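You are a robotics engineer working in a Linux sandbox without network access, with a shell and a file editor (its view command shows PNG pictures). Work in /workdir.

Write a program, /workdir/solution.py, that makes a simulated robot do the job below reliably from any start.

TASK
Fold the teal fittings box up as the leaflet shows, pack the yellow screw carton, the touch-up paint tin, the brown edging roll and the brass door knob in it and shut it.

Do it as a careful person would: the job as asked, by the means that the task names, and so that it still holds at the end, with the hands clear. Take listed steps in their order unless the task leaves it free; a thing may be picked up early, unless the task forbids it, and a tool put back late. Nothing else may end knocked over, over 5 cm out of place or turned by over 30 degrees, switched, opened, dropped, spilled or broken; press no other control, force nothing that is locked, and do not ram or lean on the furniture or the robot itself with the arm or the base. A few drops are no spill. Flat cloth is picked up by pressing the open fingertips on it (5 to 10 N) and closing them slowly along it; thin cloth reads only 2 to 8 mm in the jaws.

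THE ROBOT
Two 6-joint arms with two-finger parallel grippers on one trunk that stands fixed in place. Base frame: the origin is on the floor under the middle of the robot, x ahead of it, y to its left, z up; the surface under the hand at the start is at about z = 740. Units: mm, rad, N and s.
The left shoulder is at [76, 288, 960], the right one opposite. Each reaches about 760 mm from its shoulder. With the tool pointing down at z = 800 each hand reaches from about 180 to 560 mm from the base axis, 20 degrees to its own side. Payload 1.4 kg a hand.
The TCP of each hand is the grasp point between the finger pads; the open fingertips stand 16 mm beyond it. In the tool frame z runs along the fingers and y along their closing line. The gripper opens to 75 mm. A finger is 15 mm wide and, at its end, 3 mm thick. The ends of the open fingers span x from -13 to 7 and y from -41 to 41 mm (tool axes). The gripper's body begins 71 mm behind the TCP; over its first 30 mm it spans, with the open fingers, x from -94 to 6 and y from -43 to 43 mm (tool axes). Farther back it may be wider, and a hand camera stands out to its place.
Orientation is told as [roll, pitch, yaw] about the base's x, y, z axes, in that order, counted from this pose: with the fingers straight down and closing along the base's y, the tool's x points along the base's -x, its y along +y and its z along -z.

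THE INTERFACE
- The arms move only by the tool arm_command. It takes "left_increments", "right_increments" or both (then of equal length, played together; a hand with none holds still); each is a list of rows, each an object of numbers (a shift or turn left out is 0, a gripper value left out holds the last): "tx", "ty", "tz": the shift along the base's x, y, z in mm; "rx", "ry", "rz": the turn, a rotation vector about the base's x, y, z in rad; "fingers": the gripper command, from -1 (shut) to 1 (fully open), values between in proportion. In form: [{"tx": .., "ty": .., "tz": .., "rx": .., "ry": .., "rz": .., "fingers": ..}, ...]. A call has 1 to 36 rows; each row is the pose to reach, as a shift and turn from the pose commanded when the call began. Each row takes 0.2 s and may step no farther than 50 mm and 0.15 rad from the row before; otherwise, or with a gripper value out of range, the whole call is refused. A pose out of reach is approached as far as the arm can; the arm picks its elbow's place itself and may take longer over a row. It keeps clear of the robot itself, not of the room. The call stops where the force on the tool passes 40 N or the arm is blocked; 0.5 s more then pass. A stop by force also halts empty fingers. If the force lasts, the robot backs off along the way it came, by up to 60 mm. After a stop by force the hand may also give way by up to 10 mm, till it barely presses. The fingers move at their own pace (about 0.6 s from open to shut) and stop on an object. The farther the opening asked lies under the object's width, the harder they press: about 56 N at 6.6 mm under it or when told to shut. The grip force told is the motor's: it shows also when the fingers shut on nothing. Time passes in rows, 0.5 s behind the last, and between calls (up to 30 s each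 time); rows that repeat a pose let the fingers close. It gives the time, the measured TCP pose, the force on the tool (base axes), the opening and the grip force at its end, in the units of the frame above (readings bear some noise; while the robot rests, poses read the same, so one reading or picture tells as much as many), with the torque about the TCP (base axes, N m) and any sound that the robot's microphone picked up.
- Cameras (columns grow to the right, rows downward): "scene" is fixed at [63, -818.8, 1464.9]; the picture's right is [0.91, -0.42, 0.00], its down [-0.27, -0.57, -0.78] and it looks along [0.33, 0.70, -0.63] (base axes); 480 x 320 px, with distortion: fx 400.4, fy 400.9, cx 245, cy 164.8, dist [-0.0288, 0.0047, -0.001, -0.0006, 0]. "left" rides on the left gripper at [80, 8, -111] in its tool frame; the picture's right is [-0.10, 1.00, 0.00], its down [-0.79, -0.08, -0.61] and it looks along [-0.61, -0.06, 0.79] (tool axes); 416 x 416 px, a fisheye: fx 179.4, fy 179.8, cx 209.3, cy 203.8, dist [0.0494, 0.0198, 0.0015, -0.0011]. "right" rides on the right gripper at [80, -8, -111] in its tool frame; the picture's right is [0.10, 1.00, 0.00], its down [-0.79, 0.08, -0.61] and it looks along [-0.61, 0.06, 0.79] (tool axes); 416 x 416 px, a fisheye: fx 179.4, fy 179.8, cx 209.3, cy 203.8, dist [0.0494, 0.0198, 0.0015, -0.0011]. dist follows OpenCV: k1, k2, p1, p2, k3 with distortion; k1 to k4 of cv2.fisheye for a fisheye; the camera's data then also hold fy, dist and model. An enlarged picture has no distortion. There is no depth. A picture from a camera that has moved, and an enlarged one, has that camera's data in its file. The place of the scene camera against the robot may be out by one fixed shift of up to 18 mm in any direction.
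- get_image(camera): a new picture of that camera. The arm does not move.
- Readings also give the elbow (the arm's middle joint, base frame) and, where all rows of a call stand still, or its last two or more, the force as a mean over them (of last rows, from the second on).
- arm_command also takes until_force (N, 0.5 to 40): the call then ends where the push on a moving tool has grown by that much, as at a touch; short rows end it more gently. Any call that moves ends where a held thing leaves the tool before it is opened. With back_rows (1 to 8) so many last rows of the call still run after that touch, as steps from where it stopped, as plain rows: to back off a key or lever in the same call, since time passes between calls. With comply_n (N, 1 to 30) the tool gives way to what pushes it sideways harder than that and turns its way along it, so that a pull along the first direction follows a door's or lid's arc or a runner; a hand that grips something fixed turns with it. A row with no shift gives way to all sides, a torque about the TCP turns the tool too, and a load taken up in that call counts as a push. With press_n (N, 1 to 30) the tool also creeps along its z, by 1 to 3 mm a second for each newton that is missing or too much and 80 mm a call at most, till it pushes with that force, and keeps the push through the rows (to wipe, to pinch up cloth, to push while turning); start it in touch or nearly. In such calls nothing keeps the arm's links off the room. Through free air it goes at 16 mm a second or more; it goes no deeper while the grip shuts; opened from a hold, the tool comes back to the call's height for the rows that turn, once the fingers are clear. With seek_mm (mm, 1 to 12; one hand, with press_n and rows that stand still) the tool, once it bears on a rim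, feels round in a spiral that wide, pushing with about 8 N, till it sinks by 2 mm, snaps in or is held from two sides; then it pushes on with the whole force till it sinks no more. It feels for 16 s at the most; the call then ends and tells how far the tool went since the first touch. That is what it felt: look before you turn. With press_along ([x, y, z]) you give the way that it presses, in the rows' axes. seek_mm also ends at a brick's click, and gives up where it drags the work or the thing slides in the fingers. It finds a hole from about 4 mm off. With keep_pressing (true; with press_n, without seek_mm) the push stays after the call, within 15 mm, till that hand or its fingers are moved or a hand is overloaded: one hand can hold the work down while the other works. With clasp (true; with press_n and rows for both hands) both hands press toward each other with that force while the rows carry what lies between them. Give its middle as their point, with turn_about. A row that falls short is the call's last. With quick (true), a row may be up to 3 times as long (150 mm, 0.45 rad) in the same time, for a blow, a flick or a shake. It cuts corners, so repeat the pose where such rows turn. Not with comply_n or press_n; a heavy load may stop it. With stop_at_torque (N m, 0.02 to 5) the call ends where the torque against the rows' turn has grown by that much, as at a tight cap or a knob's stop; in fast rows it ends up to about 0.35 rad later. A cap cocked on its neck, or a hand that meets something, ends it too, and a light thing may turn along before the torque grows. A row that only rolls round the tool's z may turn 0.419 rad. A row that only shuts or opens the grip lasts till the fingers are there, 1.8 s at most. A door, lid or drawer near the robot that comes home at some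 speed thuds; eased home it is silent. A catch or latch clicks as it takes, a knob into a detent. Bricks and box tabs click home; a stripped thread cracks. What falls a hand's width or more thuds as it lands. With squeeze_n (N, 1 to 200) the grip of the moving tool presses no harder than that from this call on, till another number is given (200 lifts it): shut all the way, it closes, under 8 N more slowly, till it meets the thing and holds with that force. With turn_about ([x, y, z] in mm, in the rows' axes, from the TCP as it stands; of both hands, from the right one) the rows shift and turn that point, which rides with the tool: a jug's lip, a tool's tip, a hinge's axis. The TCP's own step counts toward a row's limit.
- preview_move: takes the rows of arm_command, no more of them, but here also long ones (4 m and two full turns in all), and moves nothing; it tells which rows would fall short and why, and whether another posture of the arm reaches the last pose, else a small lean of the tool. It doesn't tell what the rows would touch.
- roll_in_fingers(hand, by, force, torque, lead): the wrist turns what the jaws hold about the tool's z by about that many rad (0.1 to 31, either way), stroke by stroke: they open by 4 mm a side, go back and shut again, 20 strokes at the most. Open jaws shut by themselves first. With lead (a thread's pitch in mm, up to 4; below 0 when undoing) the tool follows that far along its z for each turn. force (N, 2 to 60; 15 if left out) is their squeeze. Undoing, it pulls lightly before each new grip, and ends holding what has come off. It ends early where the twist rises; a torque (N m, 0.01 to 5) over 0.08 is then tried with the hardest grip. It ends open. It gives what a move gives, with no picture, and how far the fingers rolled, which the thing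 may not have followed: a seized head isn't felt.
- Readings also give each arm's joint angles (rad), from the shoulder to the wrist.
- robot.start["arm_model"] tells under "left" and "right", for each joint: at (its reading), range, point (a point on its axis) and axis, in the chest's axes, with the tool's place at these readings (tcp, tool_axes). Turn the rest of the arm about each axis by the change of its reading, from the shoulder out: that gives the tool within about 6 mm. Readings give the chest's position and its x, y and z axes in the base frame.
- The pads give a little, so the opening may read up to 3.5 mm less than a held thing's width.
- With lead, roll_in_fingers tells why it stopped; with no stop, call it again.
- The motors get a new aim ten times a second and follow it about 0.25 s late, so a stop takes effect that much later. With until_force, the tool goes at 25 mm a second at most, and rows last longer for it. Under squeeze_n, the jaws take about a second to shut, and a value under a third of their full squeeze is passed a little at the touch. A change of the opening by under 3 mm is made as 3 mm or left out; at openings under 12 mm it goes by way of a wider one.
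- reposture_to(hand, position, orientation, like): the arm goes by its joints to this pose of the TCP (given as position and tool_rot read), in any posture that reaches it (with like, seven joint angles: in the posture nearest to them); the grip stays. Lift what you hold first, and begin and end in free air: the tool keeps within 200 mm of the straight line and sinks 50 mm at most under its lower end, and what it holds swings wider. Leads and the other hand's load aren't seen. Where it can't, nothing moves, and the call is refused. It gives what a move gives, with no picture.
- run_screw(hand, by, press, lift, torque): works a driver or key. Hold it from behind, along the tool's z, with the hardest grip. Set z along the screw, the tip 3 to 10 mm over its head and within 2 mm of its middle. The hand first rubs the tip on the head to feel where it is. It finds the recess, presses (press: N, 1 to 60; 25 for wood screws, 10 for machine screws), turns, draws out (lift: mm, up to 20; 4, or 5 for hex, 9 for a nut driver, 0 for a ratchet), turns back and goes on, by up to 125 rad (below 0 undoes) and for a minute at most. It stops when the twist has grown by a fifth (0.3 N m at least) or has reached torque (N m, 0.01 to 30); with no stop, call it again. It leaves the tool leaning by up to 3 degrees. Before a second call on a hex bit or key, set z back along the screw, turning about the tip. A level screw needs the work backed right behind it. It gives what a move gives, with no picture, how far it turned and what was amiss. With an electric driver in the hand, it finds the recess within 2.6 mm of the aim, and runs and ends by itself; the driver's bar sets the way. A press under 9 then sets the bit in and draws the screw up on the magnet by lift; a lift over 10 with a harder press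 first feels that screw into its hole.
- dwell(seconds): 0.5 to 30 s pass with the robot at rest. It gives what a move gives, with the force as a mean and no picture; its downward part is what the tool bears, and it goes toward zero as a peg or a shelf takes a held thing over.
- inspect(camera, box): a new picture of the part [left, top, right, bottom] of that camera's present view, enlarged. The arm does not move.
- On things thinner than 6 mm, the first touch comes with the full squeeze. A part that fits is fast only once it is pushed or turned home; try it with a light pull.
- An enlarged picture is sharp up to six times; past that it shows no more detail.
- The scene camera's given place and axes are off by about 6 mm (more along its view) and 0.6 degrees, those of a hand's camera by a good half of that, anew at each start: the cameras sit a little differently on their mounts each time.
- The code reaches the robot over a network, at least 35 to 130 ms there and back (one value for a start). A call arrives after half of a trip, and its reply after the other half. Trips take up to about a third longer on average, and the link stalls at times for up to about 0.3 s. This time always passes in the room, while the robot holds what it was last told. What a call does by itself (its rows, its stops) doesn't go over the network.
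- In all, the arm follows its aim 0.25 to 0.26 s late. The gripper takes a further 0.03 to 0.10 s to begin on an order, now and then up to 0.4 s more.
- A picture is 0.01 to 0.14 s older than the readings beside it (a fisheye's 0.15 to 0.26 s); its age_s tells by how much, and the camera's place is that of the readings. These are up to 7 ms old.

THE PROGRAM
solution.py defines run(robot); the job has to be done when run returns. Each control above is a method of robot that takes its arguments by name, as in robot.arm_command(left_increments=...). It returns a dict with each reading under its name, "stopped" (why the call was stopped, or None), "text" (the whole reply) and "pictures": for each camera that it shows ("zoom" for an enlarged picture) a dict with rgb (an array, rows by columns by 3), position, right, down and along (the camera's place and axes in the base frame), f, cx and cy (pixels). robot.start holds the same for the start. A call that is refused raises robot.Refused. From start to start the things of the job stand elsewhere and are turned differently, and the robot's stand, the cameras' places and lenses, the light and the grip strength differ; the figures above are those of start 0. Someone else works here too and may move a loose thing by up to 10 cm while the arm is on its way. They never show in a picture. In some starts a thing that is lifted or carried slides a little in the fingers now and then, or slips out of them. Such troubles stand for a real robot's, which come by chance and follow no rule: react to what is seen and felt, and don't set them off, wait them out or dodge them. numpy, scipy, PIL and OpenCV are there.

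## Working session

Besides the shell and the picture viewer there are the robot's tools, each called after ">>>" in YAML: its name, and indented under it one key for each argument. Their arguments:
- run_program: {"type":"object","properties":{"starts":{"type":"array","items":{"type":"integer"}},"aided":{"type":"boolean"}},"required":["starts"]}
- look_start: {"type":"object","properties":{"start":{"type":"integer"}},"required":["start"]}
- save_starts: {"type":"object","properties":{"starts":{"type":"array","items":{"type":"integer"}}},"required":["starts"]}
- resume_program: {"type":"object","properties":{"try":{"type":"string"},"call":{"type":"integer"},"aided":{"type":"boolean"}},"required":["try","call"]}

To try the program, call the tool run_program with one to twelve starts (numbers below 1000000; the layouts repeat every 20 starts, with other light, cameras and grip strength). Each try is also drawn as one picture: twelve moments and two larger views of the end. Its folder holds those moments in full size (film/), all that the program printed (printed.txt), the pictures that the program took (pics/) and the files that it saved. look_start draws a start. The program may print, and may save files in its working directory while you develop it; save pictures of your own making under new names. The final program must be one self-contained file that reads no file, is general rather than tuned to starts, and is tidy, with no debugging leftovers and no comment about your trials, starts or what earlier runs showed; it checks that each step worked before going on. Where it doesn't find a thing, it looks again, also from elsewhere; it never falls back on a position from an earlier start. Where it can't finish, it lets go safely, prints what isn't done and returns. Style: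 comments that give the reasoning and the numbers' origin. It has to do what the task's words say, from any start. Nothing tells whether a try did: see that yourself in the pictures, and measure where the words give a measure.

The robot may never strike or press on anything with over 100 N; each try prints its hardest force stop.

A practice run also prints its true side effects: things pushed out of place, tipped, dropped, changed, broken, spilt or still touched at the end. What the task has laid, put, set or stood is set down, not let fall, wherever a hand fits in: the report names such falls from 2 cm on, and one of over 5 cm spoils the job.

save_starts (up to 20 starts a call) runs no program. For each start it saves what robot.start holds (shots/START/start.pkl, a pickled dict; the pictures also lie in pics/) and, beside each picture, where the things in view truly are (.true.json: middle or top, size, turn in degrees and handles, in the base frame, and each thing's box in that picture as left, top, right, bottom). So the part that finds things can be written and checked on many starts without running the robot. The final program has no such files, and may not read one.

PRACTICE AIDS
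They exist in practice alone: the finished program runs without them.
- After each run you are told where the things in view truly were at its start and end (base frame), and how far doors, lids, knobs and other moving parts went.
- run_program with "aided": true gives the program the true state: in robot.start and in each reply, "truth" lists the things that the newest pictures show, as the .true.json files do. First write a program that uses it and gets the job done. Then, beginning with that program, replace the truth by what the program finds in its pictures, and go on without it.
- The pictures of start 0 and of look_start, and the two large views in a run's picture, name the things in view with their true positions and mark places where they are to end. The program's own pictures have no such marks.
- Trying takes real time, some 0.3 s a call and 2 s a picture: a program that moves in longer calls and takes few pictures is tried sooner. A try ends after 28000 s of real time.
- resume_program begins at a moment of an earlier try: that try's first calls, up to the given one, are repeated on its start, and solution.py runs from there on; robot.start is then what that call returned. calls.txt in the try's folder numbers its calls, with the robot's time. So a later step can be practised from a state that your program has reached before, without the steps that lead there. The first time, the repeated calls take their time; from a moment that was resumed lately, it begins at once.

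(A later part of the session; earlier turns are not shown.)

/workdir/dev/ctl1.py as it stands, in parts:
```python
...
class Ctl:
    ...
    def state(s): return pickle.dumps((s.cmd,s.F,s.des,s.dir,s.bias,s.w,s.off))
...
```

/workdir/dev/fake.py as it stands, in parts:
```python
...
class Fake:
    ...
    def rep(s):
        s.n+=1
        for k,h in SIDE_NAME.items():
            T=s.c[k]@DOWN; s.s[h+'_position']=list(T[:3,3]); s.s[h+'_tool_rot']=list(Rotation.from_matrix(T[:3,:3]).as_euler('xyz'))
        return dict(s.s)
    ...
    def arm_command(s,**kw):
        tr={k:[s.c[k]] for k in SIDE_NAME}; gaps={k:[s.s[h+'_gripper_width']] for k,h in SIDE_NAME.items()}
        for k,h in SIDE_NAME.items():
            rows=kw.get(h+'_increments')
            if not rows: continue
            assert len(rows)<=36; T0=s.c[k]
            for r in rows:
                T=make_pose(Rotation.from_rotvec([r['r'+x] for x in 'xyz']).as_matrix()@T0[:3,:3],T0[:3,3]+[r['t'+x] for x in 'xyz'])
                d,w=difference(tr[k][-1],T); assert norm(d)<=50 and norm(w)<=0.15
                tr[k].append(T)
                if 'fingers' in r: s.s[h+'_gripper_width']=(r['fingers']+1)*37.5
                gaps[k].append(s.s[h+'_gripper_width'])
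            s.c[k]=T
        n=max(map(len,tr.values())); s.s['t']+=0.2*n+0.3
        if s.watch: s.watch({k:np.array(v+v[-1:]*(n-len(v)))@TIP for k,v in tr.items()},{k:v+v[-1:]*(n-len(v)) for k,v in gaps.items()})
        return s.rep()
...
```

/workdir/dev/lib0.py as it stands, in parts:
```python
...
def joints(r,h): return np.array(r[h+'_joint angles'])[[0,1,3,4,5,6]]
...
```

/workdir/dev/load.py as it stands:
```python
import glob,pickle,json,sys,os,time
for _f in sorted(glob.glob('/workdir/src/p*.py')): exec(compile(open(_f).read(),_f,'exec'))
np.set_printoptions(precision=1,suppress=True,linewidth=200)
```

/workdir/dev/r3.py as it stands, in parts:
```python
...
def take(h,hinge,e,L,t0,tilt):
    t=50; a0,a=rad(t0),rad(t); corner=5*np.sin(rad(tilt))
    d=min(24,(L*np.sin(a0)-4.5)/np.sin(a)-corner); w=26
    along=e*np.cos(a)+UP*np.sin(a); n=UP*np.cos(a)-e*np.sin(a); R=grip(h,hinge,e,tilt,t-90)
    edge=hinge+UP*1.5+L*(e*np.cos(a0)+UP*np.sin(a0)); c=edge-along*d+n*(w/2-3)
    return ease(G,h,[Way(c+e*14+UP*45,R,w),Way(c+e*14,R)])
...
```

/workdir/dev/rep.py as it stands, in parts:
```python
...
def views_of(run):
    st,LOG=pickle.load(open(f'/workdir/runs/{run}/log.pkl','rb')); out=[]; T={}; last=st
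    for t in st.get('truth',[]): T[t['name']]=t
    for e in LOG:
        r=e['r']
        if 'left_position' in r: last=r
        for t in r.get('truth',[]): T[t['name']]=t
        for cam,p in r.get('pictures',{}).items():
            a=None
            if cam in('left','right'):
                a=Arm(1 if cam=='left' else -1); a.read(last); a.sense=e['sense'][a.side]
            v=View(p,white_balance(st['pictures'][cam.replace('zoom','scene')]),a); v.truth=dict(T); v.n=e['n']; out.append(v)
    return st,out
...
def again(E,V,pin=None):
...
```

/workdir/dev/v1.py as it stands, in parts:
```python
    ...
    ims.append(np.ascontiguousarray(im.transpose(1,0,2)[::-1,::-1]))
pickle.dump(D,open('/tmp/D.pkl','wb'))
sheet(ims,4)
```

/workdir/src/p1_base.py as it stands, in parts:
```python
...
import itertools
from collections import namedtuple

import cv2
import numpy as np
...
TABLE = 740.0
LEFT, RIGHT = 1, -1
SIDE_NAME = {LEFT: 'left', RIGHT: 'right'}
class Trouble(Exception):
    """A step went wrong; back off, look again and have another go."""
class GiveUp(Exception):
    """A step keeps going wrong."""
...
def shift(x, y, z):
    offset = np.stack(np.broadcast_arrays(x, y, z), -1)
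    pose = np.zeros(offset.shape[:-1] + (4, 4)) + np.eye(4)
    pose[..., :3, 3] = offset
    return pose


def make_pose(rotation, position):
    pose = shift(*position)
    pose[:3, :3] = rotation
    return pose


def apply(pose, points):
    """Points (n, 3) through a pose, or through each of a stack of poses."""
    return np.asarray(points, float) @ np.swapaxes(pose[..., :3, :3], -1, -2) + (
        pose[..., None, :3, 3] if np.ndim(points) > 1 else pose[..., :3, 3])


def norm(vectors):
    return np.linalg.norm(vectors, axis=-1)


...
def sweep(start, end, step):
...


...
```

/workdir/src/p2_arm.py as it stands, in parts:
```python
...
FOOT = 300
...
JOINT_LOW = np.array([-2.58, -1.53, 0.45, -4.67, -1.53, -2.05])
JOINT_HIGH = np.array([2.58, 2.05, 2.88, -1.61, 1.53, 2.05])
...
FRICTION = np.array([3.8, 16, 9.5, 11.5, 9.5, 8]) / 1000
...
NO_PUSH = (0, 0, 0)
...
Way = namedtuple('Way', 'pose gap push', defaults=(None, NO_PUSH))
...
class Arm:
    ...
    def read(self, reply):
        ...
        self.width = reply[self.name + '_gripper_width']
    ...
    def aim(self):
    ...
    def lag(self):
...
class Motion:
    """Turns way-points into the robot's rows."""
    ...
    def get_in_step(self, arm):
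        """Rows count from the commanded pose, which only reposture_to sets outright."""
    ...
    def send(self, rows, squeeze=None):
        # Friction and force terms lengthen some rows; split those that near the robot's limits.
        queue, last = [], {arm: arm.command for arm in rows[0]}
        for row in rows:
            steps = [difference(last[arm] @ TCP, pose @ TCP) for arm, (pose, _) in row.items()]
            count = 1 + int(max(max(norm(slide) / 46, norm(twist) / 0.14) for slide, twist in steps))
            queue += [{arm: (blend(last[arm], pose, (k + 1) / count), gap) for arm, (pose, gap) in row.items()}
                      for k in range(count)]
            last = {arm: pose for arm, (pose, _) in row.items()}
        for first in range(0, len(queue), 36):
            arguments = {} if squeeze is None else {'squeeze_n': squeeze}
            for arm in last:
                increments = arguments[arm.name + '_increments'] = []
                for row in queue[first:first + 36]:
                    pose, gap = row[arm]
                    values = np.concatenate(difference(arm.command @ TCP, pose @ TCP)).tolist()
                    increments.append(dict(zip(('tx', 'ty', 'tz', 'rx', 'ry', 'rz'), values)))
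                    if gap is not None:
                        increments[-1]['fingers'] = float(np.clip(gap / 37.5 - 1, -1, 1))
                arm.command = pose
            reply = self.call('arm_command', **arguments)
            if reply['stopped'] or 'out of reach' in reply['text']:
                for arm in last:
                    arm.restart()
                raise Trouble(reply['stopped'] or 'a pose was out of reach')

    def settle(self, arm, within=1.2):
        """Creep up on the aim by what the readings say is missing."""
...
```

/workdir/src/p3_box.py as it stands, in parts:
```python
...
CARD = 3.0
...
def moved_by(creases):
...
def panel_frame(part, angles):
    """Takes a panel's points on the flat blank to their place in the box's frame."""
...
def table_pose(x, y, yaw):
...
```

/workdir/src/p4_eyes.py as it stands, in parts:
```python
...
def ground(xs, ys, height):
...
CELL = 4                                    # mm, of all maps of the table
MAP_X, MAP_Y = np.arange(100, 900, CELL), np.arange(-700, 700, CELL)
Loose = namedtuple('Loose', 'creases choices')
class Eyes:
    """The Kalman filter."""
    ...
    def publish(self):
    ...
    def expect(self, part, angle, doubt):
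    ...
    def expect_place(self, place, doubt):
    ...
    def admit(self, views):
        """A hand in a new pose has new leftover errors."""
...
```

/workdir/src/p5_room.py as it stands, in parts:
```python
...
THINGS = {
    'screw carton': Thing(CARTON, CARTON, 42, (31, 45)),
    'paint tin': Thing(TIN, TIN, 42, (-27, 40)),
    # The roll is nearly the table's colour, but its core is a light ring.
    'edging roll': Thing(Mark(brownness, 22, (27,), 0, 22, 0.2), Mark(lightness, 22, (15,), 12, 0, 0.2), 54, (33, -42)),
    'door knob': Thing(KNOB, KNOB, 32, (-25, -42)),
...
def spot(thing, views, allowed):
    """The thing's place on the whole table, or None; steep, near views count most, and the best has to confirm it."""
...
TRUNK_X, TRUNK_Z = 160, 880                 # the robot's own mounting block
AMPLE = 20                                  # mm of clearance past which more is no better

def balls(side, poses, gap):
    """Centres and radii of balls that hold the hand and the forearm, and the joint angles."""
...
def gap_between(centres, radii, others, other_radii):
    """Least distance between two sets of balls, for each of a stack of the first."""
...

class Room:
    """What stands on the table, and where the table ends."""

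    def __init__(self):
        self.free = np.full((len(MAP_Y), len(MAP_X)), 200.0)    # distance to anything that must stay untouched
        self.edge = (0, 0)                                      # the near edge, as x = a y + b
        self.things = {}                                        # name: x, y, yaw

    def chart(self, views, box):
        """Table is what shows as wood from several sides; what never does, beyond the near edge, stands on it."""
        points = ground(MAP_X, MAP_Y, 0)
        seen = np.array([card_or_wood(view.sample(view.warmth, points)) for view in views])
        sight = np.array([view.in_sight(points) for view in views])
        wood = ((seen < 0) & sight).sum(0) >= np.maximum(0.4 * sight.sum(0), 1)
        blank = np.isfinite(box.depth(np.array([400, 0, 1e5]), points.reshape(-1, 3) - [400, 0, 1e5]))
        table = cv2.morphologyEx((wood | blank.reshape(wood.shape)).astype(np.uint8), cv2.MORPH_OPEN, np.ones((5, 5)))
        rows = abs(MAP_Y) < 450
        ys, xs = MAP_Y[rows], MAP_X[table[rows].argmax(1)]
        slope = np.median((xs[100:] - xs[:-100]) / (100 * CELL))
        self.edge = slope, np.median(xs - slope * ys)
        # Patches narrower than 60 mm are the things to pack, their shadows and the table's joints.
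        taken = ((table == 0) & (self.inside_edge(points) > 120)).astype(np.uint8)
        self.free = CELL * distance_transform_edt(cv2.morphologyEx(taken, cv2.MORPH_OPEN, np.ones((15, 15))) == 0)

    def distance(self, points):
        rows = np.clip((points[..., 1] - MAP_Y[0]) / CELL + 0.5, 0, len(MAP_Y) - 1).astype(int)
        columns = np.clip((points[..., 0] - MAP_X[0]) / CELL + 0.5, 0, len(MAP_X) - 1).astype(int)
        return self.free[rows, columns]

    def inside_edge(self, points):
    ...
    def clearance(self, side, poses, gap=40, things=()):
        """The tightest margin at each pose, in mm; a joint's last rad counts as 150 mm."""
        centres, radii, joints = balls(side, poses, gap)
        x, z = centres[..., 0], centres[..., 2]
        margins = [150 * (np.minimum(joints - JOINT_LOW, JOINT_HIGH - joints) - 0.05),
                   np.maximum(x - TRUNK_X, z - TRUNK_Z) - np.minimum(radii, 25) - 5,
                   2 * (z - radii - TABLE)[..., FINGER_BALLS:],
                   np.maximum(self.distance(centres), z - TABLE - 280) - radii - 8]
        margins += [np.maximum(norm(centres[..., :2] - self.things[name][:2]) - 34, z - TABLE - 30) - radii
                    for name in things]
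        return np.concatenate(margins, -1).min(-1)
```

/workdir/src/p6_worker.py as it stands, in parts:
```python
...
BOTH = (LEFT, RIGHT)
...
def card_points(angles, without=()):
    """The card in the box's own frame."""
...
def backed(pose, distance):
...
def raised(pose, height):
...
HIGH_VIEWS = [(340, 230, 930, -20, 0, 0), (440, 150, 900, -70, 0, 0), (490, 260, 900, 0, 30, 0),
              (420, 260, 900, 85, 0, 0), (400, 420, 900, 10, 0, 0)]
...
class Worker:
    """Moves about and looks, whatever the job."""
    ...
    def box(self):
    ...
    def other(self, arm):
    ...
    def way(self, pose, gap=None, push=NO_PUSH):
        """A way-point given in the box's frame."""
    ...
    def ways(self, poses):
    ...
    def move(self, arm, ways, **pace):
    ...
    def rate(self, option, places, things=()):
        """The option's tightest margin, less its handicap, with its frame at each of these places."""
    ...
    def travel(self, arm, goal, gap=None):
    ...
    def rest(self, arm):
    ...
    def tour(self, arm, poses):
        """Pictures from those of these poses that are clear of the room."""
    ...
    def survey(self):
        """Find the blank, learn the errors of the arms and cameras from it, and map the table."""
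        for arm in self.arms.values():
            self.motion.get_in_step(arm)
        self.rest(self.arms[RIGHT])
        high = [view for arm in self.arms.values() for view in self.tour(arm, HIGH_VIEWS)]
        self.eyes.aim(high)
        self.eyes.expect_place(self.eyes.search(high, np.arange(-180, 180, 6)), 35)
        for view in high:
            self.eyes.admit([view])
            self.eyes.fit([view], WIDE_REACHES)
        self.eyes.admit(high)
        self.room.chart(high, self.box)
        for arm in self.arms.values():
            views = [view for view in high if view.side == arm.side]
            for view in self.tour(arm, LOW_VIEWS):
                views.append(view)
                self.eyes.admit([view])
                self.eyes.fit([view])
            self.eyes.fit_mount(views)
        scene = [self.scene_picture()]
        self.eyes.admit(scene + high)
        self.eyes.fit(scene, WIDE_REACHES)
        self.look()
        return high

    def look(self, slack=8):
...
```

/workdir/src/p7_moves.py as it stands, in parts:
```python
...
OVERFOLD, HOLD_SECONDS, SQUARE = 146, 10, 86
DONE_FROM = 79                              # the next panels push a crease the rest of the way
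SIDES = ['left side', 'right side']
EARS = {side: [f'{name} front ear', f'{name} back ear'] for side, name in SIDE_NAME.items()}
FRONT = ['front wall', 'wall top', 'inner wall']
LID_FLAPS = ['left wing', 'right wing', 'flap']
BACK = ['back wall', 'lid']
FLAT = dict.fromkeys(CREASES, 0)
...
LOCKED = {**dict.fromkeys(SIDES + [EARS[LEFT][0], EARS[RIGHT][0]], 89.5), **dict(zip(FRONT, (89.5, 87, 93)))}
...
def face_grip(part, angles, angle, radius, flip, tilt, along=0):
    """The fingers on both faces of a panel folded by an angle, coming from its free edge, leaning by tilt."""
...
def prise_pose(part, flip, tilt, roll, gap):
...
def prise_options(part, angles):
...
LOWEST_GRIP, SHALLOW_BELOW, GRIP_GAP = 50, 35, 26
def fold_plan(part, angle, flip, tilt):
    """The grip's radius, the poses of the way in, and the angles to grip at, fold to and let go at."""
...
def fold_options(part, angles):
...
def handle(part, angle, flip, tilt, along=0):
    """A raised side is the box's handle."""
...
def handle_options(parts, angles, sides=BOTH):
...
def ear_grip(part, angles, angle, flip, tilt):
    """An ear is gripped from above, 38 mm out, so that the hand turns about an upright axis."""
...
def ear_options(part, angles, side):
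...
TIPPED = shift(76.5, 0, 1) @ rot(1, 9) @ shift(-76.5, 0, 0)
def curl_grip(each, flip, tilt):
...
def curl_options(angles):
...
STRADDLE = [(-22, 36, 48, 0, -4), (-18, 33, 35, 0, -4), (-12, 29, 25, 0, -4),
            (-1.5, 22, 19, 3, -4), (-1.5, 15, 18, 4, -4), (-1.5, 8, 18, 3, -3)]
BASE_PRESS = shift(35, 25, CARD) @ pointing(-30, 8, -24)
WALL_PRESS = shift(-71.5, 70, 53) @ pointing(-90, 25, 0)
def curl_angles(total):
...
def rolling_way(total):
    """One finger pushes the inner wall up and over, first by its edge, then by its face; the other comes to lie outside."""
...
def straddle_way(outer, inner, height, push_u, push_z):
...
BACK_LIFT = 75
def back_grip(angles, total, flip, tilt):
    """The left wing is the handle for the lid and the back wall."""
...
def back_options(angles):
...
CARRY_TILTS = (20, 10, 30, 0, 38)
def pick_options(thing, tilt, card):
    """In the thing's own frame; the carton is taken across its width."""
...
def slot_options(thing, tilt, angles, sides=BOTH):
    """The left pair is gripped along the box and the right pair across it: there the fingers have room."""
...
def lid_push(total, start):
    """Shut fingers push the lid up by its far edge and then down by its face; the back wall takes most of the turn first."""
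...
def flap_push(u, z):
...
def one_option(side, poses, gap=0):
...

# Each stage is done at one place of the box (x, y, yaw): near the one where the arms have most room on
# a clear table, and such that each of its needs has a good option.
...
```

```bash
cd /workdir && cat > dev/v3.py <<'E'
exec(open('dev/rep.py').read())
w=Worker.__new__(Worker); w.room=Room()
for st in(sides_stage,front_stage,lid_stage,closing_stage):
    t0=time.time(); nom,needs=st()
    P=np.array(list(itertools.product(np.arange(-60,81,20),np.arange(-120,121,30),np.arange(-30,46,7.5))))+nom
    S=np.array([np.max([w.rate(o,P) for o in n if o.free-o.cost>-5],0) for n in needs]); s=S.min(0)
    print(st.__name__,nom,round(time.time()-t0,1))
    for x in np.unique(P[:,0]):
        k=np.nonzero(P[:,0]==x)[0]; k=k[np.argsort(-s[k])[:4]]
        print('   ',' | '.join(f'{P[i]} {s[i]:.0f}' for i in k),S[:,k[0]].round())
E
python3 dev/v3.py
```

```text
sides_stage (400, 0, 0) 2.0
    [340.   0.   0.] 1 | [340.  30.   0.] -8 | [340. -30.   0.] -8 | [340.  60.   0.] -12 [19. 20.  4. 19. 20.  4. 19.  1. 20. 19.  1. 20.]
    [360.  30.   0.] 3 | [360. -30.   0.] 3 | [360.   0.   0.] 3 | [360.   90.    7.5] 0 [19. 20. 18. 19. 20.  3. 19.  5.  7. 19. 13. 20.]
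    [380.   0.   0.] 11 | [380.  30.   0.] 2 | [380. -30.   0.] 2 | [380.  -60.   -7.5] -5 [19. 20. 11. 19. 20. 11. 19. 12. 12. 19. 12. 12.]
    [400.  30.   0.] -2 | [400. -30.   0.] -2 | [400.   0.   0.] -6 | [400. -60.   0.] -13 [19. 20. 18. 19. 20. 13. 19. 14. -2. 19. 16.  3.]
    [420.   0.   0.] -9 | [420.  30.   0.] -18 | [420. -30.   0.] -18 | [ 420. -120.   45.] -22 [19. 20. 13. 19. 20. 13. 19. 17. -9. 19. 17. -9.]
    [440.   0.   0.] -12 | [440. -30.   0.] -21 | [440.  30.   0.] -21 | [ 440.  -120.    37.5] -36 [ 19.  20.  13.  19.  20.  13.  19.  17. -12.  19.  17. -12.]
    [460.   0.   0.] -29 | [460.  30.   0.] -38 | [460. -30.   0.] -38 | [460.    0.   -7.5] -49 [ 19.  20.  13.  19.  20.  13.  19.  16. -29.  19.  16. -29.]
    [480.   0.   0.] -32 | [480. -30.   0.] -56 | [480.  30.   0.] -56 | [ 480.  -120.    22.5] -65 [ 19.  20.  13.  19.  20.  13.  19.  16. -32.  19.  16. -32.]
front_stage (430, 30, 40) 0.1
    [370.   60.   47.5] -16 | [370.   90.   47.5] -16 | [370.  120.   47.5] -17 | [370.   30.   47.5] -18 [ 19.  -5.  20. -16.]
    [390.   30.   47.5] -1 | [390.   60.   47.5] -1 | [390.  60.  40.] -1 | [390.  90.  40.] -1 [19. -1.  3.  4.]
    [410.  60.  40.] 4 | [410.  30.  40.] 3 | [410.   60.   47.5] 1 | [410.   30.   47.5] -2 [19.  4. 20. 20.]
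    [430.  30.  40.] 7 | [430.   0.  40.] 4 | [430.   60.   32.5] 4 | [430.   30.   32.5] 3 [19.  7. 20. 20.]
    [450.  30.  25.] 8 | [450.   0.  40.] 7 | [450.  60.  25.] 7 | [450.  90.  25.] 5 [19.  8. 20. 20.]
    [470.   60.   17.5] 9 | [470.   90.   17.5] 9 | [470.  -30.   32.5] 9 | [470.    0.   17.5] 8 [19.  9. 20. 20.]
    [490.  60.  10.] 14 | [490.  30.  10.] 14 | [490.  90.  10.] 14 | [490.   30.   17.5] 12 [19. 14. 20. 20.]
    [510.    0.   17.5] 0 | [510.  -60.   32.5] -0 | [510.   30.   17.5] -7 | [510. -60.  25.] -8 [19.  0. 20.  3.]
lid_stage (330, -90, 45) 1.0
    [ 270. -210.   45.] 4 | [ 270.  -210.    37.5] 2 | [ 270.  -180.    37.5] 2 | [ 270.  -150.    37.5] 2 [19. 14.  4. 19. 14. 18. 19. 14. 17.]
    [ 290. -210.   45.] 14 | [ 290. -180.   45.] 14 | [ 290. -150.   45.] 14 | [ 290. -120.   45.] 14 [19. 20. 18. 19. 14. 17. 19. 14. 17.]
    [ 310.  -180.    37.5] 2 | [ 310.  -150.    37.5] 2 | [ 310.  -120.    37.5] 2 | [ 310. -180.   45.] -2 [19. 20. 18. 19. 14. 18. 17. 12.  2.]
    [ 330. -210.   45.] -2 | [ 330. -180.   45.] -2 | [ 330.  -150.    52.5] -2 | [ 330.  -180.    52.5] -2 [19. 20. 18. 19. 12. -2. 17. 12.  2.]
    [ 350. -180.   45.] -2 | [ 350. -150.   45.] -2 | [ 350. -120.   45.] -2 | [350. -90.  45.] -22 [19. 20. 18. 17.  5. -2. 17. 12.  2.]
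    [ 370. -120.   45.] -63 | [ 370. -150.   45.] -63 | [ 370. -180.   45.] -66 | [370. -90.  45.] -67 [ 17.  20.  18. -48. -63. -61.  17.  12.   2.]
    [ 390. -120.   45.] -93 | [ 390. -150.   45.] -93 | [390. -90.  45.] -96 | [ 390. -180.   45.] -96 [ 17.  20.  18. -75. -93. -91.  13.   0. -59.]
    [ 410. -120.   45.] -123 | [ 410. -150.   45.] -123 | [410. -90.  45.] -126 | [ 410. -180.   45.] -126 [ -44.   20.   -2. -102. -123. -121.  -57.    0.  -89.]
closing_stage (330, -90, 45) 0.2
    [270. -60.  30.] -31 | [270. -90.  30.] -31 | [270.   0.  30.] -31 | [270. -30.  30.] -31 [ -5.  19.   5. -31.  20. -24.  20. -28.]
    [290.  -60.   37.5] -26 | [290.   30.   37.5] -26 | [290.    0.   37.5] -26 | [290.  -30.   37.5] -26 [ -5.  19.   8. -26.  20. -20.  20.   8.]
    [310.   0.  45.] -14 | [310.  30.  45.] -14 | [310. -30.  45.] -14 | [310.  -30.   37.5] -18 [ -0.  19.  12. -14.  20. -14.  20.  20.]
    [330.   0.  45.] -4 | [330.  30.  45.] -4 | [330. -30.  45.] -4 | [330.  -60.   52.5] -6 [18. 19. 20. -4. 20.  6. 20. 20.]
    [350.    0.   52.5] 14 | [350.   30.   52.5] 14 | [350.  -30.   52.5] 11 | [350.  30.  60.] 5 [17. 19. 20. 18. 20. 14. 20. 20.]
    [370.   0.  45.] 19 | [370.  30.  45.] 19 | [370.   30.   52.5] 18 | [370.    0.   52.5] 17 [19. 19. 20. 20. 20. 20. 20. 20.]
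    [390.  30.  45.] 19 | [390. -30.  45.] 19 | [390.   0.  45.] 19 | [390.   30.   52.5] 18 [20. 19. 20. 20. 20. 20. 20. 20.]
    [410.   0.  45.] 19 | [410.  30.  45.] 19 | [410.   30.   52.5] 19 | [410. -30.  45.] 19 [20. 19. 20. 20. 20. 20. 20. 20.]
```

```bash
cd /workdir && python3 - <<'E'
def sub(f,a,b):
    s=open(f).read(); assert s.count(a)==1,(f,a,s.count(a)); open(f,'w').write(s.replace(a,b))
f='src/p5_room.py'
sub(f,'''        margins = [150 * (np.minimum(joints - JOINT_LOW, JOINT_HIGH - joints) - 0.05),
''','''        margins = [150 * (np.minimum(joints - JOINT_LOW, JOINT_HIGH - joints) - 0.05),
                   130 * (1 - np.cos(joints[..., 2:3] - 0.24)) / 0.7 - 6,       # what reach is left
''')
sub(f,'''        self.edge = (0, 0) ''','''        self.bare = self.free                                   # distance to anything that isn't bare table
        self.edge = (0, 0) ''')
sub(f,'''        # Patches narrower''','''        self.bare = CELL * distance_transform_edt(cv2.morphologyEx(table, cv2.MORPH_CLOSE, np.ones((3, 3))))
        # Patches narrower''')
sub(f,'''    def distance(self, points):
        rows = np.clip((points[..., 1] - MAP_Y[0]) / CELL + 0.5, 0, len(MAP_Y) - 1).astype(int)
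        columns = np.clip((points[..., 0] - MAP_X[0]) / CELL + 0.5, 0, len(MAP_X) - 1).astype(int)
        return self.free[rows, columns]
''','''    def distance(self, points, things=()):
        """From the fixtures, and from these things."""
        return np.min([self.free[cell_of(points)]]
                      + [norm(points[..., :2] - self.things[name][:2]) - THING_RADIUS for name in things], 0)
''')
sub(f,'''self.things[name][:2]) - 34, z''','''self.things[name][:2]) - THING_RADIUS, z''')
sub(f,'''class Room:''','''def cell_of(points):
    return tuple(np.clip((points[..., k] - axis[0]) / CELL + 0.5, 0, len(axis) - 1).astype(int)
                 for k, axis in ((1, MAP_Y), (0, MAP_X)))


class Room:''')
sub(f,'''AMPLE = 20 ''','''THING_RADIUS = 34
AMPLE = 20 ''')
f='src/p7_moves.py'; s=open(f).read()
a=s.index('# Each stage is done at one place')
s=s[:a]+'''# Where the box (x, y, yaw) leaves the arms most room on a clear table, for each part of the work.
SIDES_PLACE, FRONT_PLACE, LID_PLACE, CLOSING_PLACE = (380, 0, 0), (440, 30, 35), (300, -130, 45), (385, -10, 45)
PLACE_STEPS = np.array(list(itertools.product(np.arange(-40, 81, 20), np.arange(-90, 121, 30), np.arange(-30, 31, 7.5))))


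def locking_needs():
    rolling = [rolling_way(total)[0] for total in (52, 110, 175)] + [straddle_way(*STRADDLE[-1])[0]]
    return [one_option(RIGHT, rolling, 30), one_option(LEFT, [BASE_PRESS, WALL_PRESS, raised(WALL_PRESS, 40)])]


def shutting_needs(angles):
    start = angles['back wall'] + angles['lid']
    return [one_option(LEFT, [lid_push(total, angles) for total in np.linspace(start, 180, 6)]),
            one_option(RIGHT, [flap_push(-95, 76), flap_push(-60, 62)])]


'''
open(f,'w').write(s)
E
cat > src/p8_job.py <<'E'
# ---------------------------------------------------------------- the job

COMFORT = 4                                 # mm of margin with which a move is made without more ado
CARD_IN_JAWS = (0.9, 5)                     # the pads give, so 3 mm of card reads about 2
THING_SQUEEZE = 25


def pressing(newtons):
    return 0, 0, -newtons


class Job(Worker):
    def __init__(self, robot):
        super().__init__(robot)
        self.holds = {}                     # side: the grip that this hand has on a side of the box
        self.carried = None                 # the arm, the thing's name and the grip on it
        self.packed = []
        self.locked = False

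    # ------------------------------------------------------------ trying, and trying again

    def until(self, what, done, step, tries):
        """Repeat a step, which goes by what was last seen, until it has worked."""
        upset = False
        for _ in range(tries):
            try:
                if upset:
                    self.recover()
                    upset = False
                if done():
                    return
                step()
            except Trouble as trouble:
                print(f'{what}: {trouble}')
                upset = True
        if upset or not done():
            raise GiveUp(what)

    def release_all(self):
        """Stop pushing, put back what is carried, open the fingers and draw the hands out."""
        if self.carried:
            arm, name, grip = self.carried
            if arm.width > 10:
                self.put(table_pose(*self.room.things[name]) @ grip, 75)
            self.carried = None
        self.holds.clear()
        for arm in self.arms.values():
            tip, gap = arm.tip(), min(arm.width + 20, 75)
            if tip[2, 3] < TABLE + 100 or arm.width < 70:
                self.move(arm, [Way(tip), Way(raised(tip, 3), gap), Way(raised(tip, 3)), Way(backed(tip, 35))],
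                          step=12, squeeze=200)
        for arm in self.arms.values():
            self.rest(arm)

    def recover(self):
        self.release_all()
        self.find_box()

    def best(self, choices, beside=None):
        """The arm and the choice of the best option; a hand that isn't needed makes way."""
        option, rating = self.choose(choices, beside=beside)
        if rating < -15:
            raise Trouble('there is no room for the hand')
        if beside is None:
            self.rest(self.arms[-option.side])
        return self.arms[option.side], option.choice

    # ------------------------------------------------------------ holding and moving the box

    def grip_card(self, arm, pose):
        self.move(arm, self.way(pose, 0), step=5, hold=4)
        if not CARD_IN_JAWS[0] < arm.width < CARD_IN_JAWS[1]:
            raise Trouble(f'the {arm.name} fingers read {arm.width:.1f} mm, not a card')

    def let_go(self, arm, pose):
        self.holds.pop(arm.side, None)
        self.move(arm, [self.way(pose, 24), self.way(pose), self.way(backed(pose, 30)), self.way(backed(pose, 60), 75)],
                  step=15)

    def take_hold(self, arm, part, flip, tilt):
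        self.hover(arm, backed(handle(part, self.box.angles[part], flip, tilt), 38), 40)
        grip = handle(part, self.box.angles[part], flip, tilt)
        self.move(arm, self.way(grip), step=12)
        self.grip_card(arm, grip)
        self.holds[arm.side] = grip

    def hold_side(self, side, beside=None):
        """Have a hand keep the box still by the side next to it."""
        if side not in self.holds:
            arm, choice = self.best(handle_options([SIDE_NAME[side] + ' side'], self.box.angles, [side]), beside)
            self.take_hold(arm, *choice)
        return self.arms[side]

    def drop_holds(self):
        for side, grip in list(self.holds.items()):
            self.let_go(self.arms[side], grip)

    def comfort(self, needs, places):
        """At each place, how well the worst served need is served by its best option."""
        return np.min([np.max([self.rate(option, places, self.room.things) for option in need], 0) for need in needs], 0)

    def bring(self, nominal, needs):
        """Unless the needs are met where the box is, carry it to where they are, near the nominal place."""
        raised_sides = [part for part in SIDES if self.box.angles[part] > SHALLOW_BELOW]
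        for _ in range(3):
            start = self.box.place
            comfort = self.comfort(needs, [start])[0]
            if comfort >= COMFORT or not raised_sides:
                return
            places, card = nominal + PLACE_STEPS, card_points(self.box.angles)[::3]
            stations = [start[None], (start + places) / 2, places]
            handles = handle_options(raised_sides, self.box.angles)
            carrying = np.array([np.min(np.broadcast_arrays(*[self.rate(option, at, self.room.things) for at in stations]), 0)
                                 for option in handles])
            now, midway, there = (self.room.distance(apply(table_pose(*at.T), card), self.room.things).min(1) - 10
                                  for at in stations)
            # The base's middle stays 5 cm inside the table's edge; the lid's weight lies farther in.
            margins = np.min([self.comfort(needs, places), carrying.max(0) + 5, there, midway - min(now[0] - 12, 0),
                              self.room.inside_edge(places) - 45], 0)
            best = np.argmax(np.minimum(margins, 12) - norm(PLACE_STEPS * [1, 1, 3]) / 25)
            if margins[best] < comfort + 2:
                return
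            self.drop_holds()
            arm, choice = self.best([handles[carrying[:, best].argmax()]])
            self.take_hold(arm, *choice)
            path = np.linspace(self.box.place, places[best], 8)
            self.move(arm, [Way(pose) for pose in table_pose(*path.T) @ self.holds[arm.side]], step=14, turn=3.5)
            self.motion.settle(arm)
            self.eyes.expect_place(places[best], 8)
            self.drop_holds()
            self.look()

    # ------------------------------------------------------------ folding

    def working_on(self, part, result):
        """From here on the crease may be anywhere; the next look decides."""
        self.loose = Loose([part], np.arange(-3, 106, 3))
        self.eyes.expect(part, result, 5)

    def prise(self, part, arm, flip, tilt):
        def pose(roll, gap=75):
            return prise_pose(part, flip, tilt, roll, gap)

        level = -2.3                        # the outer finger stands a card's thickness lower
        # An edge that lies on the table slips off past 17 degrees; once the finger gets under it, it stays.
        rolls, result = ((17,), 6) if self.box.angles[part] < 3.5 else ((12, 24), 16)
        self.hover(arm, raised(pose(level), 45), 75)
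        self.move(arm, self.way(raised(pose(level), 12)))
        self.motion.settle(arm)
        self.working_on(part, result)
        self.move(arm, [self.way(pose(level)), self.way(pose(level), None, pressing(13))], step=6)
        self.move(arm, self.way(pose(level, 68), 0, pressing(19)), hold=5, squeeze=13)
        for roll in rolls:
            self.move(arm, self.way(pose(roll, arm.width - 1), None, pressing(19)), turn=3.5)
        eased = raised(arm.tip(), 6)
        self.move(arm, [Way(eased, 75), Way(eased), self.way(raised(pose(0), 60))], squeeze=200)

    def fold(self, part, arm, flip, tilt):
        self.hover(arm, fold_plan(part, self.box.angles[part], flip, tilt)[1][0], GRIP_GAP)
        radius, way_in, (start, top, end) = fold_plan(part, self.box.angles[part], flip, tilt)

        def grip(angle):
            return face_grip(part, FLAT, angle, radius, flip, tilt)

        self.move(arm, self.way(way_in[1]))
        self.motion.settle(arm)
        self.working_on(part, 0.64 * (top - 12))
        self.move(arm, self.way(way_in[2]), step=7)
        self.crease(arm, grip, start, top, end, HOLD_SECONDS * (top == OVERFOLD))

    def crease(self, arm, grip, start, top, end, seconds):
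        """Grip, fold, hold, and go back to about where the crease will stay before letting go."""
        self.grip_card(arm, grip(start))
        self.move(arm, self.ways(grip(sweep(start, top, 6))), step=15)
        if seconds:
            self.motion.call('dwell', seconds=seconds)
        self.move(arm, self.ways(grip(sweep(top, end, 6))), step=15)
        self.let_go(arm, grip(end))

    def raise_panel(self, part, nominal):
        """One more step toward upright, for a side, a wing or the flap."""
        def panel_options(angle):
            angles = {**self.box.angles, part: angle}
            return prise_options(part, angles) if angle < 13 else fold_options(part, angles)

        self.bring(nominal, [panel_options(self.box.angles[part])])
        step = self.prise if self.box.angles[part] < 13 else self.fold
        arm, choice = self.best(panel_options(self.box.angles[part]))
        step(part, arm, *choice)
        self.look()

    def fold_ear(self, part, side):
        self.bring(SIDES_PLACE, [handle_options([SIDE_NAME[-side] + ' side'], self.box.angles, [-side])]
                   + [ear_options(ear, self.box.angles, side) for ear in EARS[side] if not self.is_folded(ear)])
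        holder = self.hold_side(-side)
        arm, (flip, tilt, start) = self.best(ear_options(part, self.box.angles, side), holder.aim())

        def grip(angle):
            return ear_grip(part, self.box.angles, angle, flip, tilt)

        def entry():
            return make_pose(grip(start)[:3, :3], grip(self.box.angles[part])[:3, 3])

        self.hover(arm, backed(entry(), 38), 44)
        self.move(arm, self.way(entry()), step=12)
        self.working_on(part, SQUARE)
        self.crease(arm, grip, start, OVERFOLD, 88, HOLD_SECONDS)
        self.look(4)

    def is_folded(self, part):
        return self.box.angles[part] >= DONE_FROM

    def total(self, parts):
        return sum(self.box.angles[part] for part in parts)

    def working_on_front(self):
        self.loose = Loose(FRONT, [(wall, top, inner) for wall in range(0, 91, 10)
                                   for top, inner in ((0, 0), (4, 14), (8, 28), (15, 45), (25, 65), (45, 80))])

    def curl_front(self):
        """Give the front's three creases enough of a set for a finger to get under the inner wall."""
        self.bring(FRONT_PLACE, [handle_options(SIDES[:1], self.box.angles, [LEFT]), curl_options(self.box.angles)]
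                   + locking_needs())
        holder = self.hold_side(LEFT)
        arm, choice = self.best(curl_options(self.box.angles), holder.aim())

        def grip(each):
            return curl_grip(each, *choice)

        edge = apply(TIPPED @ panel_frame('inner wall', self.box.angles), [-178.7, -20, CARD / 2])
        entry = make_pose(grip(17)[:3, :3], edge)
        self.hover(arm, backed(entry, 25), 44)
        self.working_on_front()
        self.move(holder, self.way(TIPPED @ self.holds[LEFT]), step=8, turn=2.5)
        self.move(arm, self.way(backed(entry, -20)), step=10)
        self.grip_card(arm, backed(entry, -20))
        self.motion.move({arm: self.way(grip(17)), holder: self.way(self.holds[LEFT])}, step=6, turn=2.5)
        self.crease(arm, grip, 17, 37, 16, 5)
        for part, angle in curl_angles(52).items():
            self.eyes.expect(part, angle, 5)
        self.drop_holds()
        self.look()

    def press(self, arm, pose, newtons):
        self.hover(arm, raised(pose, 25), 0)
        self.move(arm, self.way(raised(pose, 8)), step=10)
        self.motion.settle(arm)
        self.move(arm, [self.way(pose), self.way(pose, None, pressing(newtons))], step=8, hold=1)

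    def lift_off(self, arm):
        tip = arm.tip()
        self.move(arm, [Way(tip), Way(raised(tip, 70))], step=20)

    def lock_front(self):
        """Roll the inner wall over, pinch it to the front wall, and push the wall's top down till the tabs click."""
        left, right = self.arms[LEFT], self.arms[RIGHT]
        self.bring(FRONT_PLACE, locking_needs())
        self.rest(right)
        self.press(left, BASE_PRESS, 16)
        start = min(self.total(FRONT), 90)
        beside = shift(-18, 0, 0) @ rolling_way(start)[0]
        self.hover(right, raised(beside, 30), 0)
        self.move(right, self.way(beside), step=15)
        self.working_on_front()
        self.move(right, [self.way(*rolling_way(total)) for total in sweep(start, 175, 8)], step=10)
        self.move(right, [self.way(*straddle_way(*numbers)) for numbers in STRADDLE], step=5)
        pinch = straddle_way(-1.5, 8, 19, 0, 0)[0]
        self.move(right, self.way(pinch, 0, pressing(2)), hold=4, squeeze=14)
        if not 8 < right.width < 18:
            raise Trouble(f'the fingers read {right.width:.1f} mm, not the double wall')
        for part, angle in zip(FRONT, (90, 45, 123)):
            self.eyes.expect(part, angle, 5)
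        self.lift_off(left)
        clicks = self.motion.clicks
        self.press(left, WALL_PRESS, 28)
        self.move(right, [self.way(pinch, 30), self.way(pinch), self.way(raised(pinch, 70))], squeeze=200)
        self.lift_off(left)
        self.locked = self.motion.clicks - clicks >= 2
        if self.locked:
            self.loose = None
            for part, angle in LOCKED.items():
                self.eyes.expect(part, angle, 1)
        self.look()

    def form_front(self):
        if self.total(FRONT) < 38:
            self.curl_front()
        else:
            self.lock_front()

    def working_on_back(self):
        self.loose = Loose(BACK, [(wall, np.clip(wall + more, 0, 91)) for wall in range(0, 91, 6) for more in (-20, 0, 20)])

    def raise_back(self):
        self.bring(CLOSING_PLACE, [back_options(self.box.angles), handle_options(SIDES[1:], self.box.angles, [RIGHT])])
        holder = self.hold_side(RIGHT)
        arm, choice = self.best(back_options(self.box.angles), holder.aim())
        entry = face_grip('left wing', self.box.angles, self.box.angles['left wing'], 20, *choice)
        self.hover(arm, backed(entry, 40), 30)
        self.move(arm, self.way(entry), step=12)
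        self.working_on_back()
        self.crease(arm, lambda total: back_grip(self.box.angles, total, *choice), self.total(BACK), BACK_LIFT, 35, HOLD_SECONDS)
        for part in BACK:
            self.eyes.expect(part, 16, 5)
        self.drop_holds()
        self.look()

    def shut(self):
        """The flap would land on the wall, so the other hand tucks it in as the lid comes down."""
        left, right = self.arms[LEFT], self.arms[RIGHT]
        self.bring(CLOSING_PLACE, shutting_needs(self.box.angles))
        self.rest(right)
        start = self.total(BACK)
        self.hover(left, shift(15, 0, 0) @ lid_push(start, self.box.angles), 0)
        angles = self.box.angles

        def lid(total, push=NO_PUSH):
            return self.way(lid_push(total, angles), None, push)

        self.working_on_back()
        self.move(left, [lid(total) for total in sweep(start, 150, 6)], step=15)
        for part, angle in zip(BACK, (89, 58)):
            self.eyes.expect(part, angle, 4)
        self.hover(right, flap_push(-110, 85), 0)
        self.motion.move({left: lid(159), right: self.way(flap_push(-92, 76))}, step=12)
        for arm in (left, right):
            self.motion.settle(arm)
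        self.move(right, self.way(flap_push(-59, 76)), step=6)
        self.motion.move({left: lid(171), right: self.way(flap_push(-63, 62))}, step=3)
        if left.lag()[2] > 8:
            raise Trouble('the flap is caught on the wall')
        self.move(right, self.ways([flap_push(-90, 70), flap_push(-110, 110)]), step=15)
        self.move(left, [lid(180), lid(180, pressing(6))], step=5)
        self.lift_off(left)
        for part in BACK:
            self.eyes.expect(part, 90, 2)
        for arm in (right, left):
            self.rest(arm)
        self.look()

    # ------------------------------------------------------------ the things

    def spot_things(self, views):
        points = ground(MAP_X, MAP_Y, 0)
        allowed = (self.room.distance(points) > 15) & (self.room.inside_edge(points) > 0)
        for name, thing in THINGS.items():
            self.room.things.pop(name, None)
            place = None if name in self.packed else spot(thing, views, allowed)
            if place is not None:
                self.room.things[name] = place
                allowed = allowed & (norm(points[..., :2] - place[:2]) > 40)

    def find_thing(self, name):
        """Look the table over again, with one hand and then with the other as well."""
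        views = []
        for side in sorted(BOTH, key=lambda side: -side * THINGS[name].slot[1]):
            self.rest(self.arms[-side])
            views += self.tour(self.arms[side], HIGH_VIEWS)
            self.eyes.admit(views)
            self.spot_things(views)
            if name in self.room.things:
                return
        raise Trouble('it is not to be seen')

    def others(self, name):
        return [other for other in self.room.things if other != name]

    def pick_choices(self, name, tilt):
        place = self.room.things[name]
        return pick_options(THINGS[name], tilt, apply(np.linalg.inv(table_pose(*place)), self.box.points()))

    def pick(self, name, arm, grip):
        thing, place = THINGS[name], self.room.things[name]
        self.rest(self.other(arm))
        self.travel(arm, table_pose(*place) @ raised(grip, 65), 75)
        view = self.picture(arm)
        self.eyes.admit([view])
        seen, contrast = pinpoint(thing.near, view, place)
        if contrast < thing.near.least:
            del self.room.things[name]
            raise Trouble('it is no longer where it was')
        seen[2] = place[2] + (seen[2] - place[2] + 90) % 180 - 90
        self.room.things[name] = seen
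        pose = table_pose(*seen) @ grip
        self.move(arm, Way(raised(pose, 32)))
        self.motion.settle(arm)
        self.move(arm, Way(pose), step=12)
        self.move(arm, Way(pose, 0), hold=6, squeeze=THING_SQUEEZE)
        if not -5 < arm.width - thing.width < 3:
            raise Trouble(f'the fingers read {arm.width:.1f} mm, not its width')
        self.carried = arm, name, grip

    def put(self, pose, gap, over=62):
        """Set the carried thing down, coming from a height over its place, and take the hand away upward."""
        arm, name, _ = self.carried
        if over > 10:
            self.travel(arm, raised(pose, over))
            self.motion.settle(arm)
        self.move(arm, Way(pose), step=8, hold=1)
        self.carried = None
        if arm.width < THINGS[name].width - 8:
            self.room.things.pop(name)
            raise Trouble('it has slipped out of the fingers')
        self.move(arm, [Way(pose, gap), Way(pose), Way(pose), Way(raised(pose, 50)), Way(raised(pose, 70), 75)],
                  step=12, squeeze=200)
        view = self.picture(arm)
        self.eyes.admit([view])
        return view

    def is_parked(self, name):
        if name not in self.room.things:
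            return False
        place = self.room.things[name]
        return abs(place[1]) > 360 and self.choose(self.pick_choices(name, 20), place, things=self.others(name))[1] > COMFORT

    def park(self, name):
        """The box needs the middle of the table, so the thing waits at the side; it is carried just above the top."""
        if name not in self.room.things:
            return self.find_thing(name)
        start, others = self.room.things[name], self.others(name)
        choices = [option for tilt in CARRY_TILTS for option in self.pick_choices(name, tilt)]
        option, rating = self.choose(choices, start, things=others)
        if rating < -15:
            raise Trouble('it is out of reach')
        arm, grip = self.arms[option.side], option.choice
        # It is set down with the fingers facing away from the arm's foot, as is easiest to take it again.
        spots = ground(np.arange(260, 521, 20), np.arange(400, 521, 20) * arm.side, 0).reshape(-1, 3)
        heading = np.degrees(np.arctan2(spots[:, 1] - FOOT * arm.side, spots[:, 0] - 60) - np.arctan2(-grip[1, 0], -grip[0, 0]))
        spots[:, 2] = start[2] + (heading - start[2] + 180) % 360 - 180
        margins = np.min([self.rate(option._replace(free=AMPLE, cost=0), spots, others), self.room.inside_edge(spots) - 50,
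                          self.room.distance(spots, others) - 60, self.room.bare[cell_of(spots)] - 25], 0)
        goal = spots[np.argmax(np.minimum(margins, 15) - norm(spots[:, :2] - start[:2]) / 40)]
        self.pick(name, arm, grip)
        path = np.linspace(self.room.things[name], goal, 12)
        height = 9 if self.room.distance(path[1:], others).min() > 45 else 42
        self.move(arm, [Way(pose) for pose in raised(table_pose(*path.T) @ grip, height)], step=20)
        self.motion.settle(arm)
        self.room.things[name] = goal
        view = self.put(table_pose(*goal) @ grip, 75, over=0)
        seen, contrast = pinpoint(THINGS[name].near, view, goal)
        if contrast < THINGS[name].near.least:
            del self.room.things[name]
            raise Trouble('it is not where it was put')
        self.room.things[name] = seen

    def pack(self, name):
        if not self.is_parked(name):
            return self.park(name)
        thing, place = THINGS[name], self.room.things[name]
        option, _ = self.choose(self.pick_choices(name, 20), place, things=self.others(name))
        slots = slot_options(thing, 20, self.box.angles, [option.side])
        self.bring(CLOSING_PLACE, [slots])
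        arm, slot = self.best(slots)
        self.pick(name, arm, option.choice)
        self.hover(arm, raised(slot, 62), None)
        view = self.put(self.box.pose @ slot, thing.width + 9)
        del self.room.things[name]
        self.packed.append(name)
        self.check_packed(name, view)

    def check_packed(self, name, view):
        pass

    # ------------------------------------------------------------ all of it

    def steps(self):
        """What is to be done, in order: its name, the test that it is done, a step toward it and how many steps it may take."""
        yield 'finding the box', lambda: self.room.charted, lambda: self.spot_things(self.survey()), 3
        for name in THINGS:
            yield f'moving the {name} aside', partial(self.is_parked, name), partial(self.park, name), 5
        # The first side has to be raised where the blank lies; from then on it is a handle.
        for part in sorted(SIDES, key=lambda part: -self.choose(prise_options(part, FLAT))[1]):
            yield f'folding the {part} up', partial(self.is_folded, part), partial(self.raise_panel, part, SIDES_PLACE), 14
        for side in BOTH:
            for part in EARS[side]:
                yield f'folding the {part} in', partial(self.is_folded, part), partial(self.fold_ear, part, side), 5
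            yield 'letting go of the box', lambda: not self.holds, self.drop_holds, 2
        yield 'locking the front wall', lambda: self.locked, self.form_front, 8
        for part in LID_FLAPS:
            yield f'folding the {part} in', partial(self.is_folded, part), partial(self.raise_panel, part, LID_PLACE), 14
        yield 'raising the back wall', lambda: self.total(BACK) >= 13, self.raise_back, 4
        for name in THINGS:
            yield f'packing the {name}', lambda name=name: name in self.packed, partial(self.pack, name), 6
        yield 'shutting the lid', lambda: self.total(BACK) >= 176, self.shut, 5


def run(robot):
    job = Job(robot)
    steps = job.steps()
    try:
        for step in steps:
            job.until(*step)
        print('The box is folded, packed and shut.')
    except GiveUp as step:
        print('Not done:', ', '.join([str(step)] + [name for name, *_ in steps]))
    for _ in range(3):
        try:
            return job.release_all()
        except Trouble as trouble:
            print(f'letting go: {trouble}')
E
python3 - <<'E'
def sub(f,a,b):
    s=open(f).read(); assert s.count(a)==1,(f,a,s.count(a)); open(f,'w').write(s.replace(a,b))
sub('/workdir/src/p1_base.py','from collections import namedtuple\n','from collections import namedtuple\nfrom functools import partial\n')
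sub('/workdir/src/p5_room.py',"        self.edge = (0, 0) ","        self.charted = False\n        self.edge = (0, 0) ")
sub('/workdir/src/p6_worker.py',"        self.look()\n        return high","        self.look()\n        self.room.charted = True\n        return high")
E
cat > dev/dry2.py <<'E'
"""dry run of the real program on logged rooms, ideal robot and perception"""
exec(open('dev/rep.py').read()); exec(open('dev/fake.py').read())
D=pickle.load(open('/tmp/D.pkl','rb'))
VERB=len(sys.argv)>1
class Dry(Job):
    def survey(s):
        V,E=D[s.run]; H=[v for i,v in enumerate(V[:24]) if i%12<5]
        for a in s.arms.values(): s.motion.get_in_step(a)
        s.eyes.expect_place(E.box.place,1); s.room.chart(H,E.box); s.room.charted=True
        for a in s.arms.values(): s.rest(a)
        return H
    def look(s,slack=8): s.loose=None; s.pics+=3
    def find_box(s): pass
    def picture(s,arm): s.pics+=1; return None
    def hover(s,arm,pose,gap): s.pics+=1; s.travel(arm,s.box.pose@pose,gap)
    def grip_card(s,arm,pose): s.move(arm,s.way(pose,0),step=5,hold=4)
    def choose(s,ch,place=None,beside=None,things=None):
        o,r=Job.choose(s,ch,place,beside,things)
        if place is None: s.rat.append((round(r),s.what))
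        return o,r
    def bring(s,*a):
        p=s.box.place.copy(); Job.bring(s,*a)
        if norm(p-s.box.place)>1: s.moves.append(s.what.replace('folding the ','')[:12]+str(s.box.place.round().astype(int).tolist()))
    def until(s,what,*a): s.what=what; Job.until(s,what,*a)
def watch(tr,gaps):
    j=J[0]; B={k:balls(k,tr[k],40) for k in tr}
    for k in tr:
        if not j.room.charted or norm(tr[k][0,:3,3]-tr[k][-1,:3,3])<1e-6: continue
        c=j.room.clearance(k,tr[k],30).min()
        if c<-8: j.warn.append((j.what[-16:],k,'room',round(c)))
        g=gap_between(B[k][0][:,4:],B[k][1][4:],j.box.points(moved_by(j.loose.creases) if j.loose else ()),0).min()
        if g<-2: j.warn.append((j.what[-16:],k,'card',round(g)))
    g=gap_between(B[1][0],B[1][1],*B[-1][:2]).min()
    if g<3: j.warn.append((j.what[-16:],'arms',round(g)))
_call=Motion.call
def call(s,name,**kw):
    r=_call(s,name,**kw); j=J[0]
    for a in s.arms.values():
        if a.gap==0 and kw.get('squeeze_n')==25 and a.name+'_increments' in kw: a.fw=[t.width for n,t in THINGS.items() if n in j.what][0]
        if a.gap==0 and kw.get('squeeze_n')==13: a.fw=60
        if a.gap==0 and kw.get('squeeze_n')==14: a.fw=13
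        if a.gap>0: a.fw=None
        if getattr(a,'fw',None): a.width=a.fw
    if 'locking' in j.what: s.clicks+=1
    return r
Motion.call=call; Eyes.admit=lambda s,v:None
_pin=pinpoint
def pinpoint(mark,view,near,floor=0): return _pin(mark,view,near,floor) if view else (np.array(near,float),1)
for run in ['039_start'+a for a in sys.argv[1:]] or D:
    st=pickle.load(open(f'runs/{run}/log.pkl','rb'))[0]; r=Fake(st); j=Dry(r); J=[j]; j.run=run; j.rat=[]; j.moves=[]; j.warn=[]; j.pics=0; j.what=''; r.watch=watch; t0=time.time()
    j.eyes.state[17:]=0; j.eyes.publish(); FRICTION[:]=0
    try:
        for s in j.steps(): j.until(*s)
    except GiveUp as e: print('GIVEUP',e)
    print(run[4:],'calls',r.n,'pics',j.pics,'t',round(r.s['t']),'cpu',round(time.time()-t0),*j.moves)
    print('   low',[x for x in j.rat if x[0]<3]); print('   warn',sorted(set(j.warn)))
    if VERB: print(j.room.things)
E
python3 dev/dry2.py 0
```

```text
moving the paint tin aside: the right hand cannot reach there
moving the paint tin aside: the right hand cannot reach there
moving the paint tin aside: the right hand cannot reach there
moving the paint tin aside: the right hand cannot reach there
moving the paint tin aside: the right hand cannot reach there
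GIVEUP moving the paint tin aside
start0 calls 56 pics 11 t 145 cpu 4
   low []
   warn []
{'screw carton': array([340. , 400. ,  19.7]), 'paint tin': array([202., 156.,   0.]), 'edging roll': array([ 525., -180.,    0.]), 'door knob': array([ 291., -347.,    0.])}
```

```bash
cd /workdir && python3 - <<'E'
f='src/p8_job.py'; s=open(f).read()
a=s.index('    def park(self, name):'); b=s.index("        height = 9 if")
s=s[:a]+'''    def parking_plan(self, name, option):
        """The score of the best parking spot for this grip, and the path there."""
        start, others = self.room.things[name], self.others(name)
        spots = ground(np.arange(260, 521, 20), np.arange(400, 521, 20) * option.side, 0).reshape(-1, 3)
        # The thing is set down with the fingers facing away from the arm's foot, as is easiest to take it again.
        facing = np.arctan2(-option.choice[1, 0], -option.choice[0, 0])
        turn = np.degrees(np.arctan2(spots[:, 1] - FOOT * option.side, spots[:, 0] - 60) - facing) - start[2]
        spots[:, 2] = start[2] + (turn + 180) % 360 - 180
        paths = np.linspace(start, spots, 7)
        margins = np.min([self.rate(option, paths.reshape(-1, 3)).reshape(7, -1).min(0),
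                          self.rate(option, [start], others).repeat(len(spots)), self.room.inside_edge(spots) - 50,
                          self.room.distance(spots, others) - 65, self.room.bare[cell_of(spots)] - 25], 0)
        scores = np.minimum(margins, 15) - norm(spots[:, :2] - start[:2]) / 25
        return scores.max(), option, spots[scores.argmax()]

    def park(self, name):
        """The box needs the middle of the table, so the thing waits at the side; it is carried just above the top."""
        if name not in self.room.things:
            return self.find_thing(name)
        start, others = self.room.things[name], self.others(name)
        choices = [option for tilt in CARRY_TILTS for option in self.pick_choices(name, tilt)
                   if self.rate(option, [start], others)[0] > -20]
        if not choices:
            raise Trouble('it is out of reach')
        _, option, goal = max((self.parking_plan(name, option) for option in choices), key=lambda plan: plan[0])
        arm, grip = self.arms[option.side], option.choice
        self.pick(name, arm, grip)
        path = np.linspace(self.room.things[name], goal, 12)
'''+s[b:]
open(f,'w').write(s)
E
python3 dev/dry2.py 0
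```

```text
GIVEUP moving the screw carton aside
start0 calls 39 pics 10 t 68 cpu 2
   low []
   warn []
{'screw carton': array([300. , 400. ,  22.6]), 'paint tin': array([202., 156.,   0.]), 'edging roll': array([ 525., -180.,    0.]), 'door knob': array([ 291., -347.,    0.])}
```

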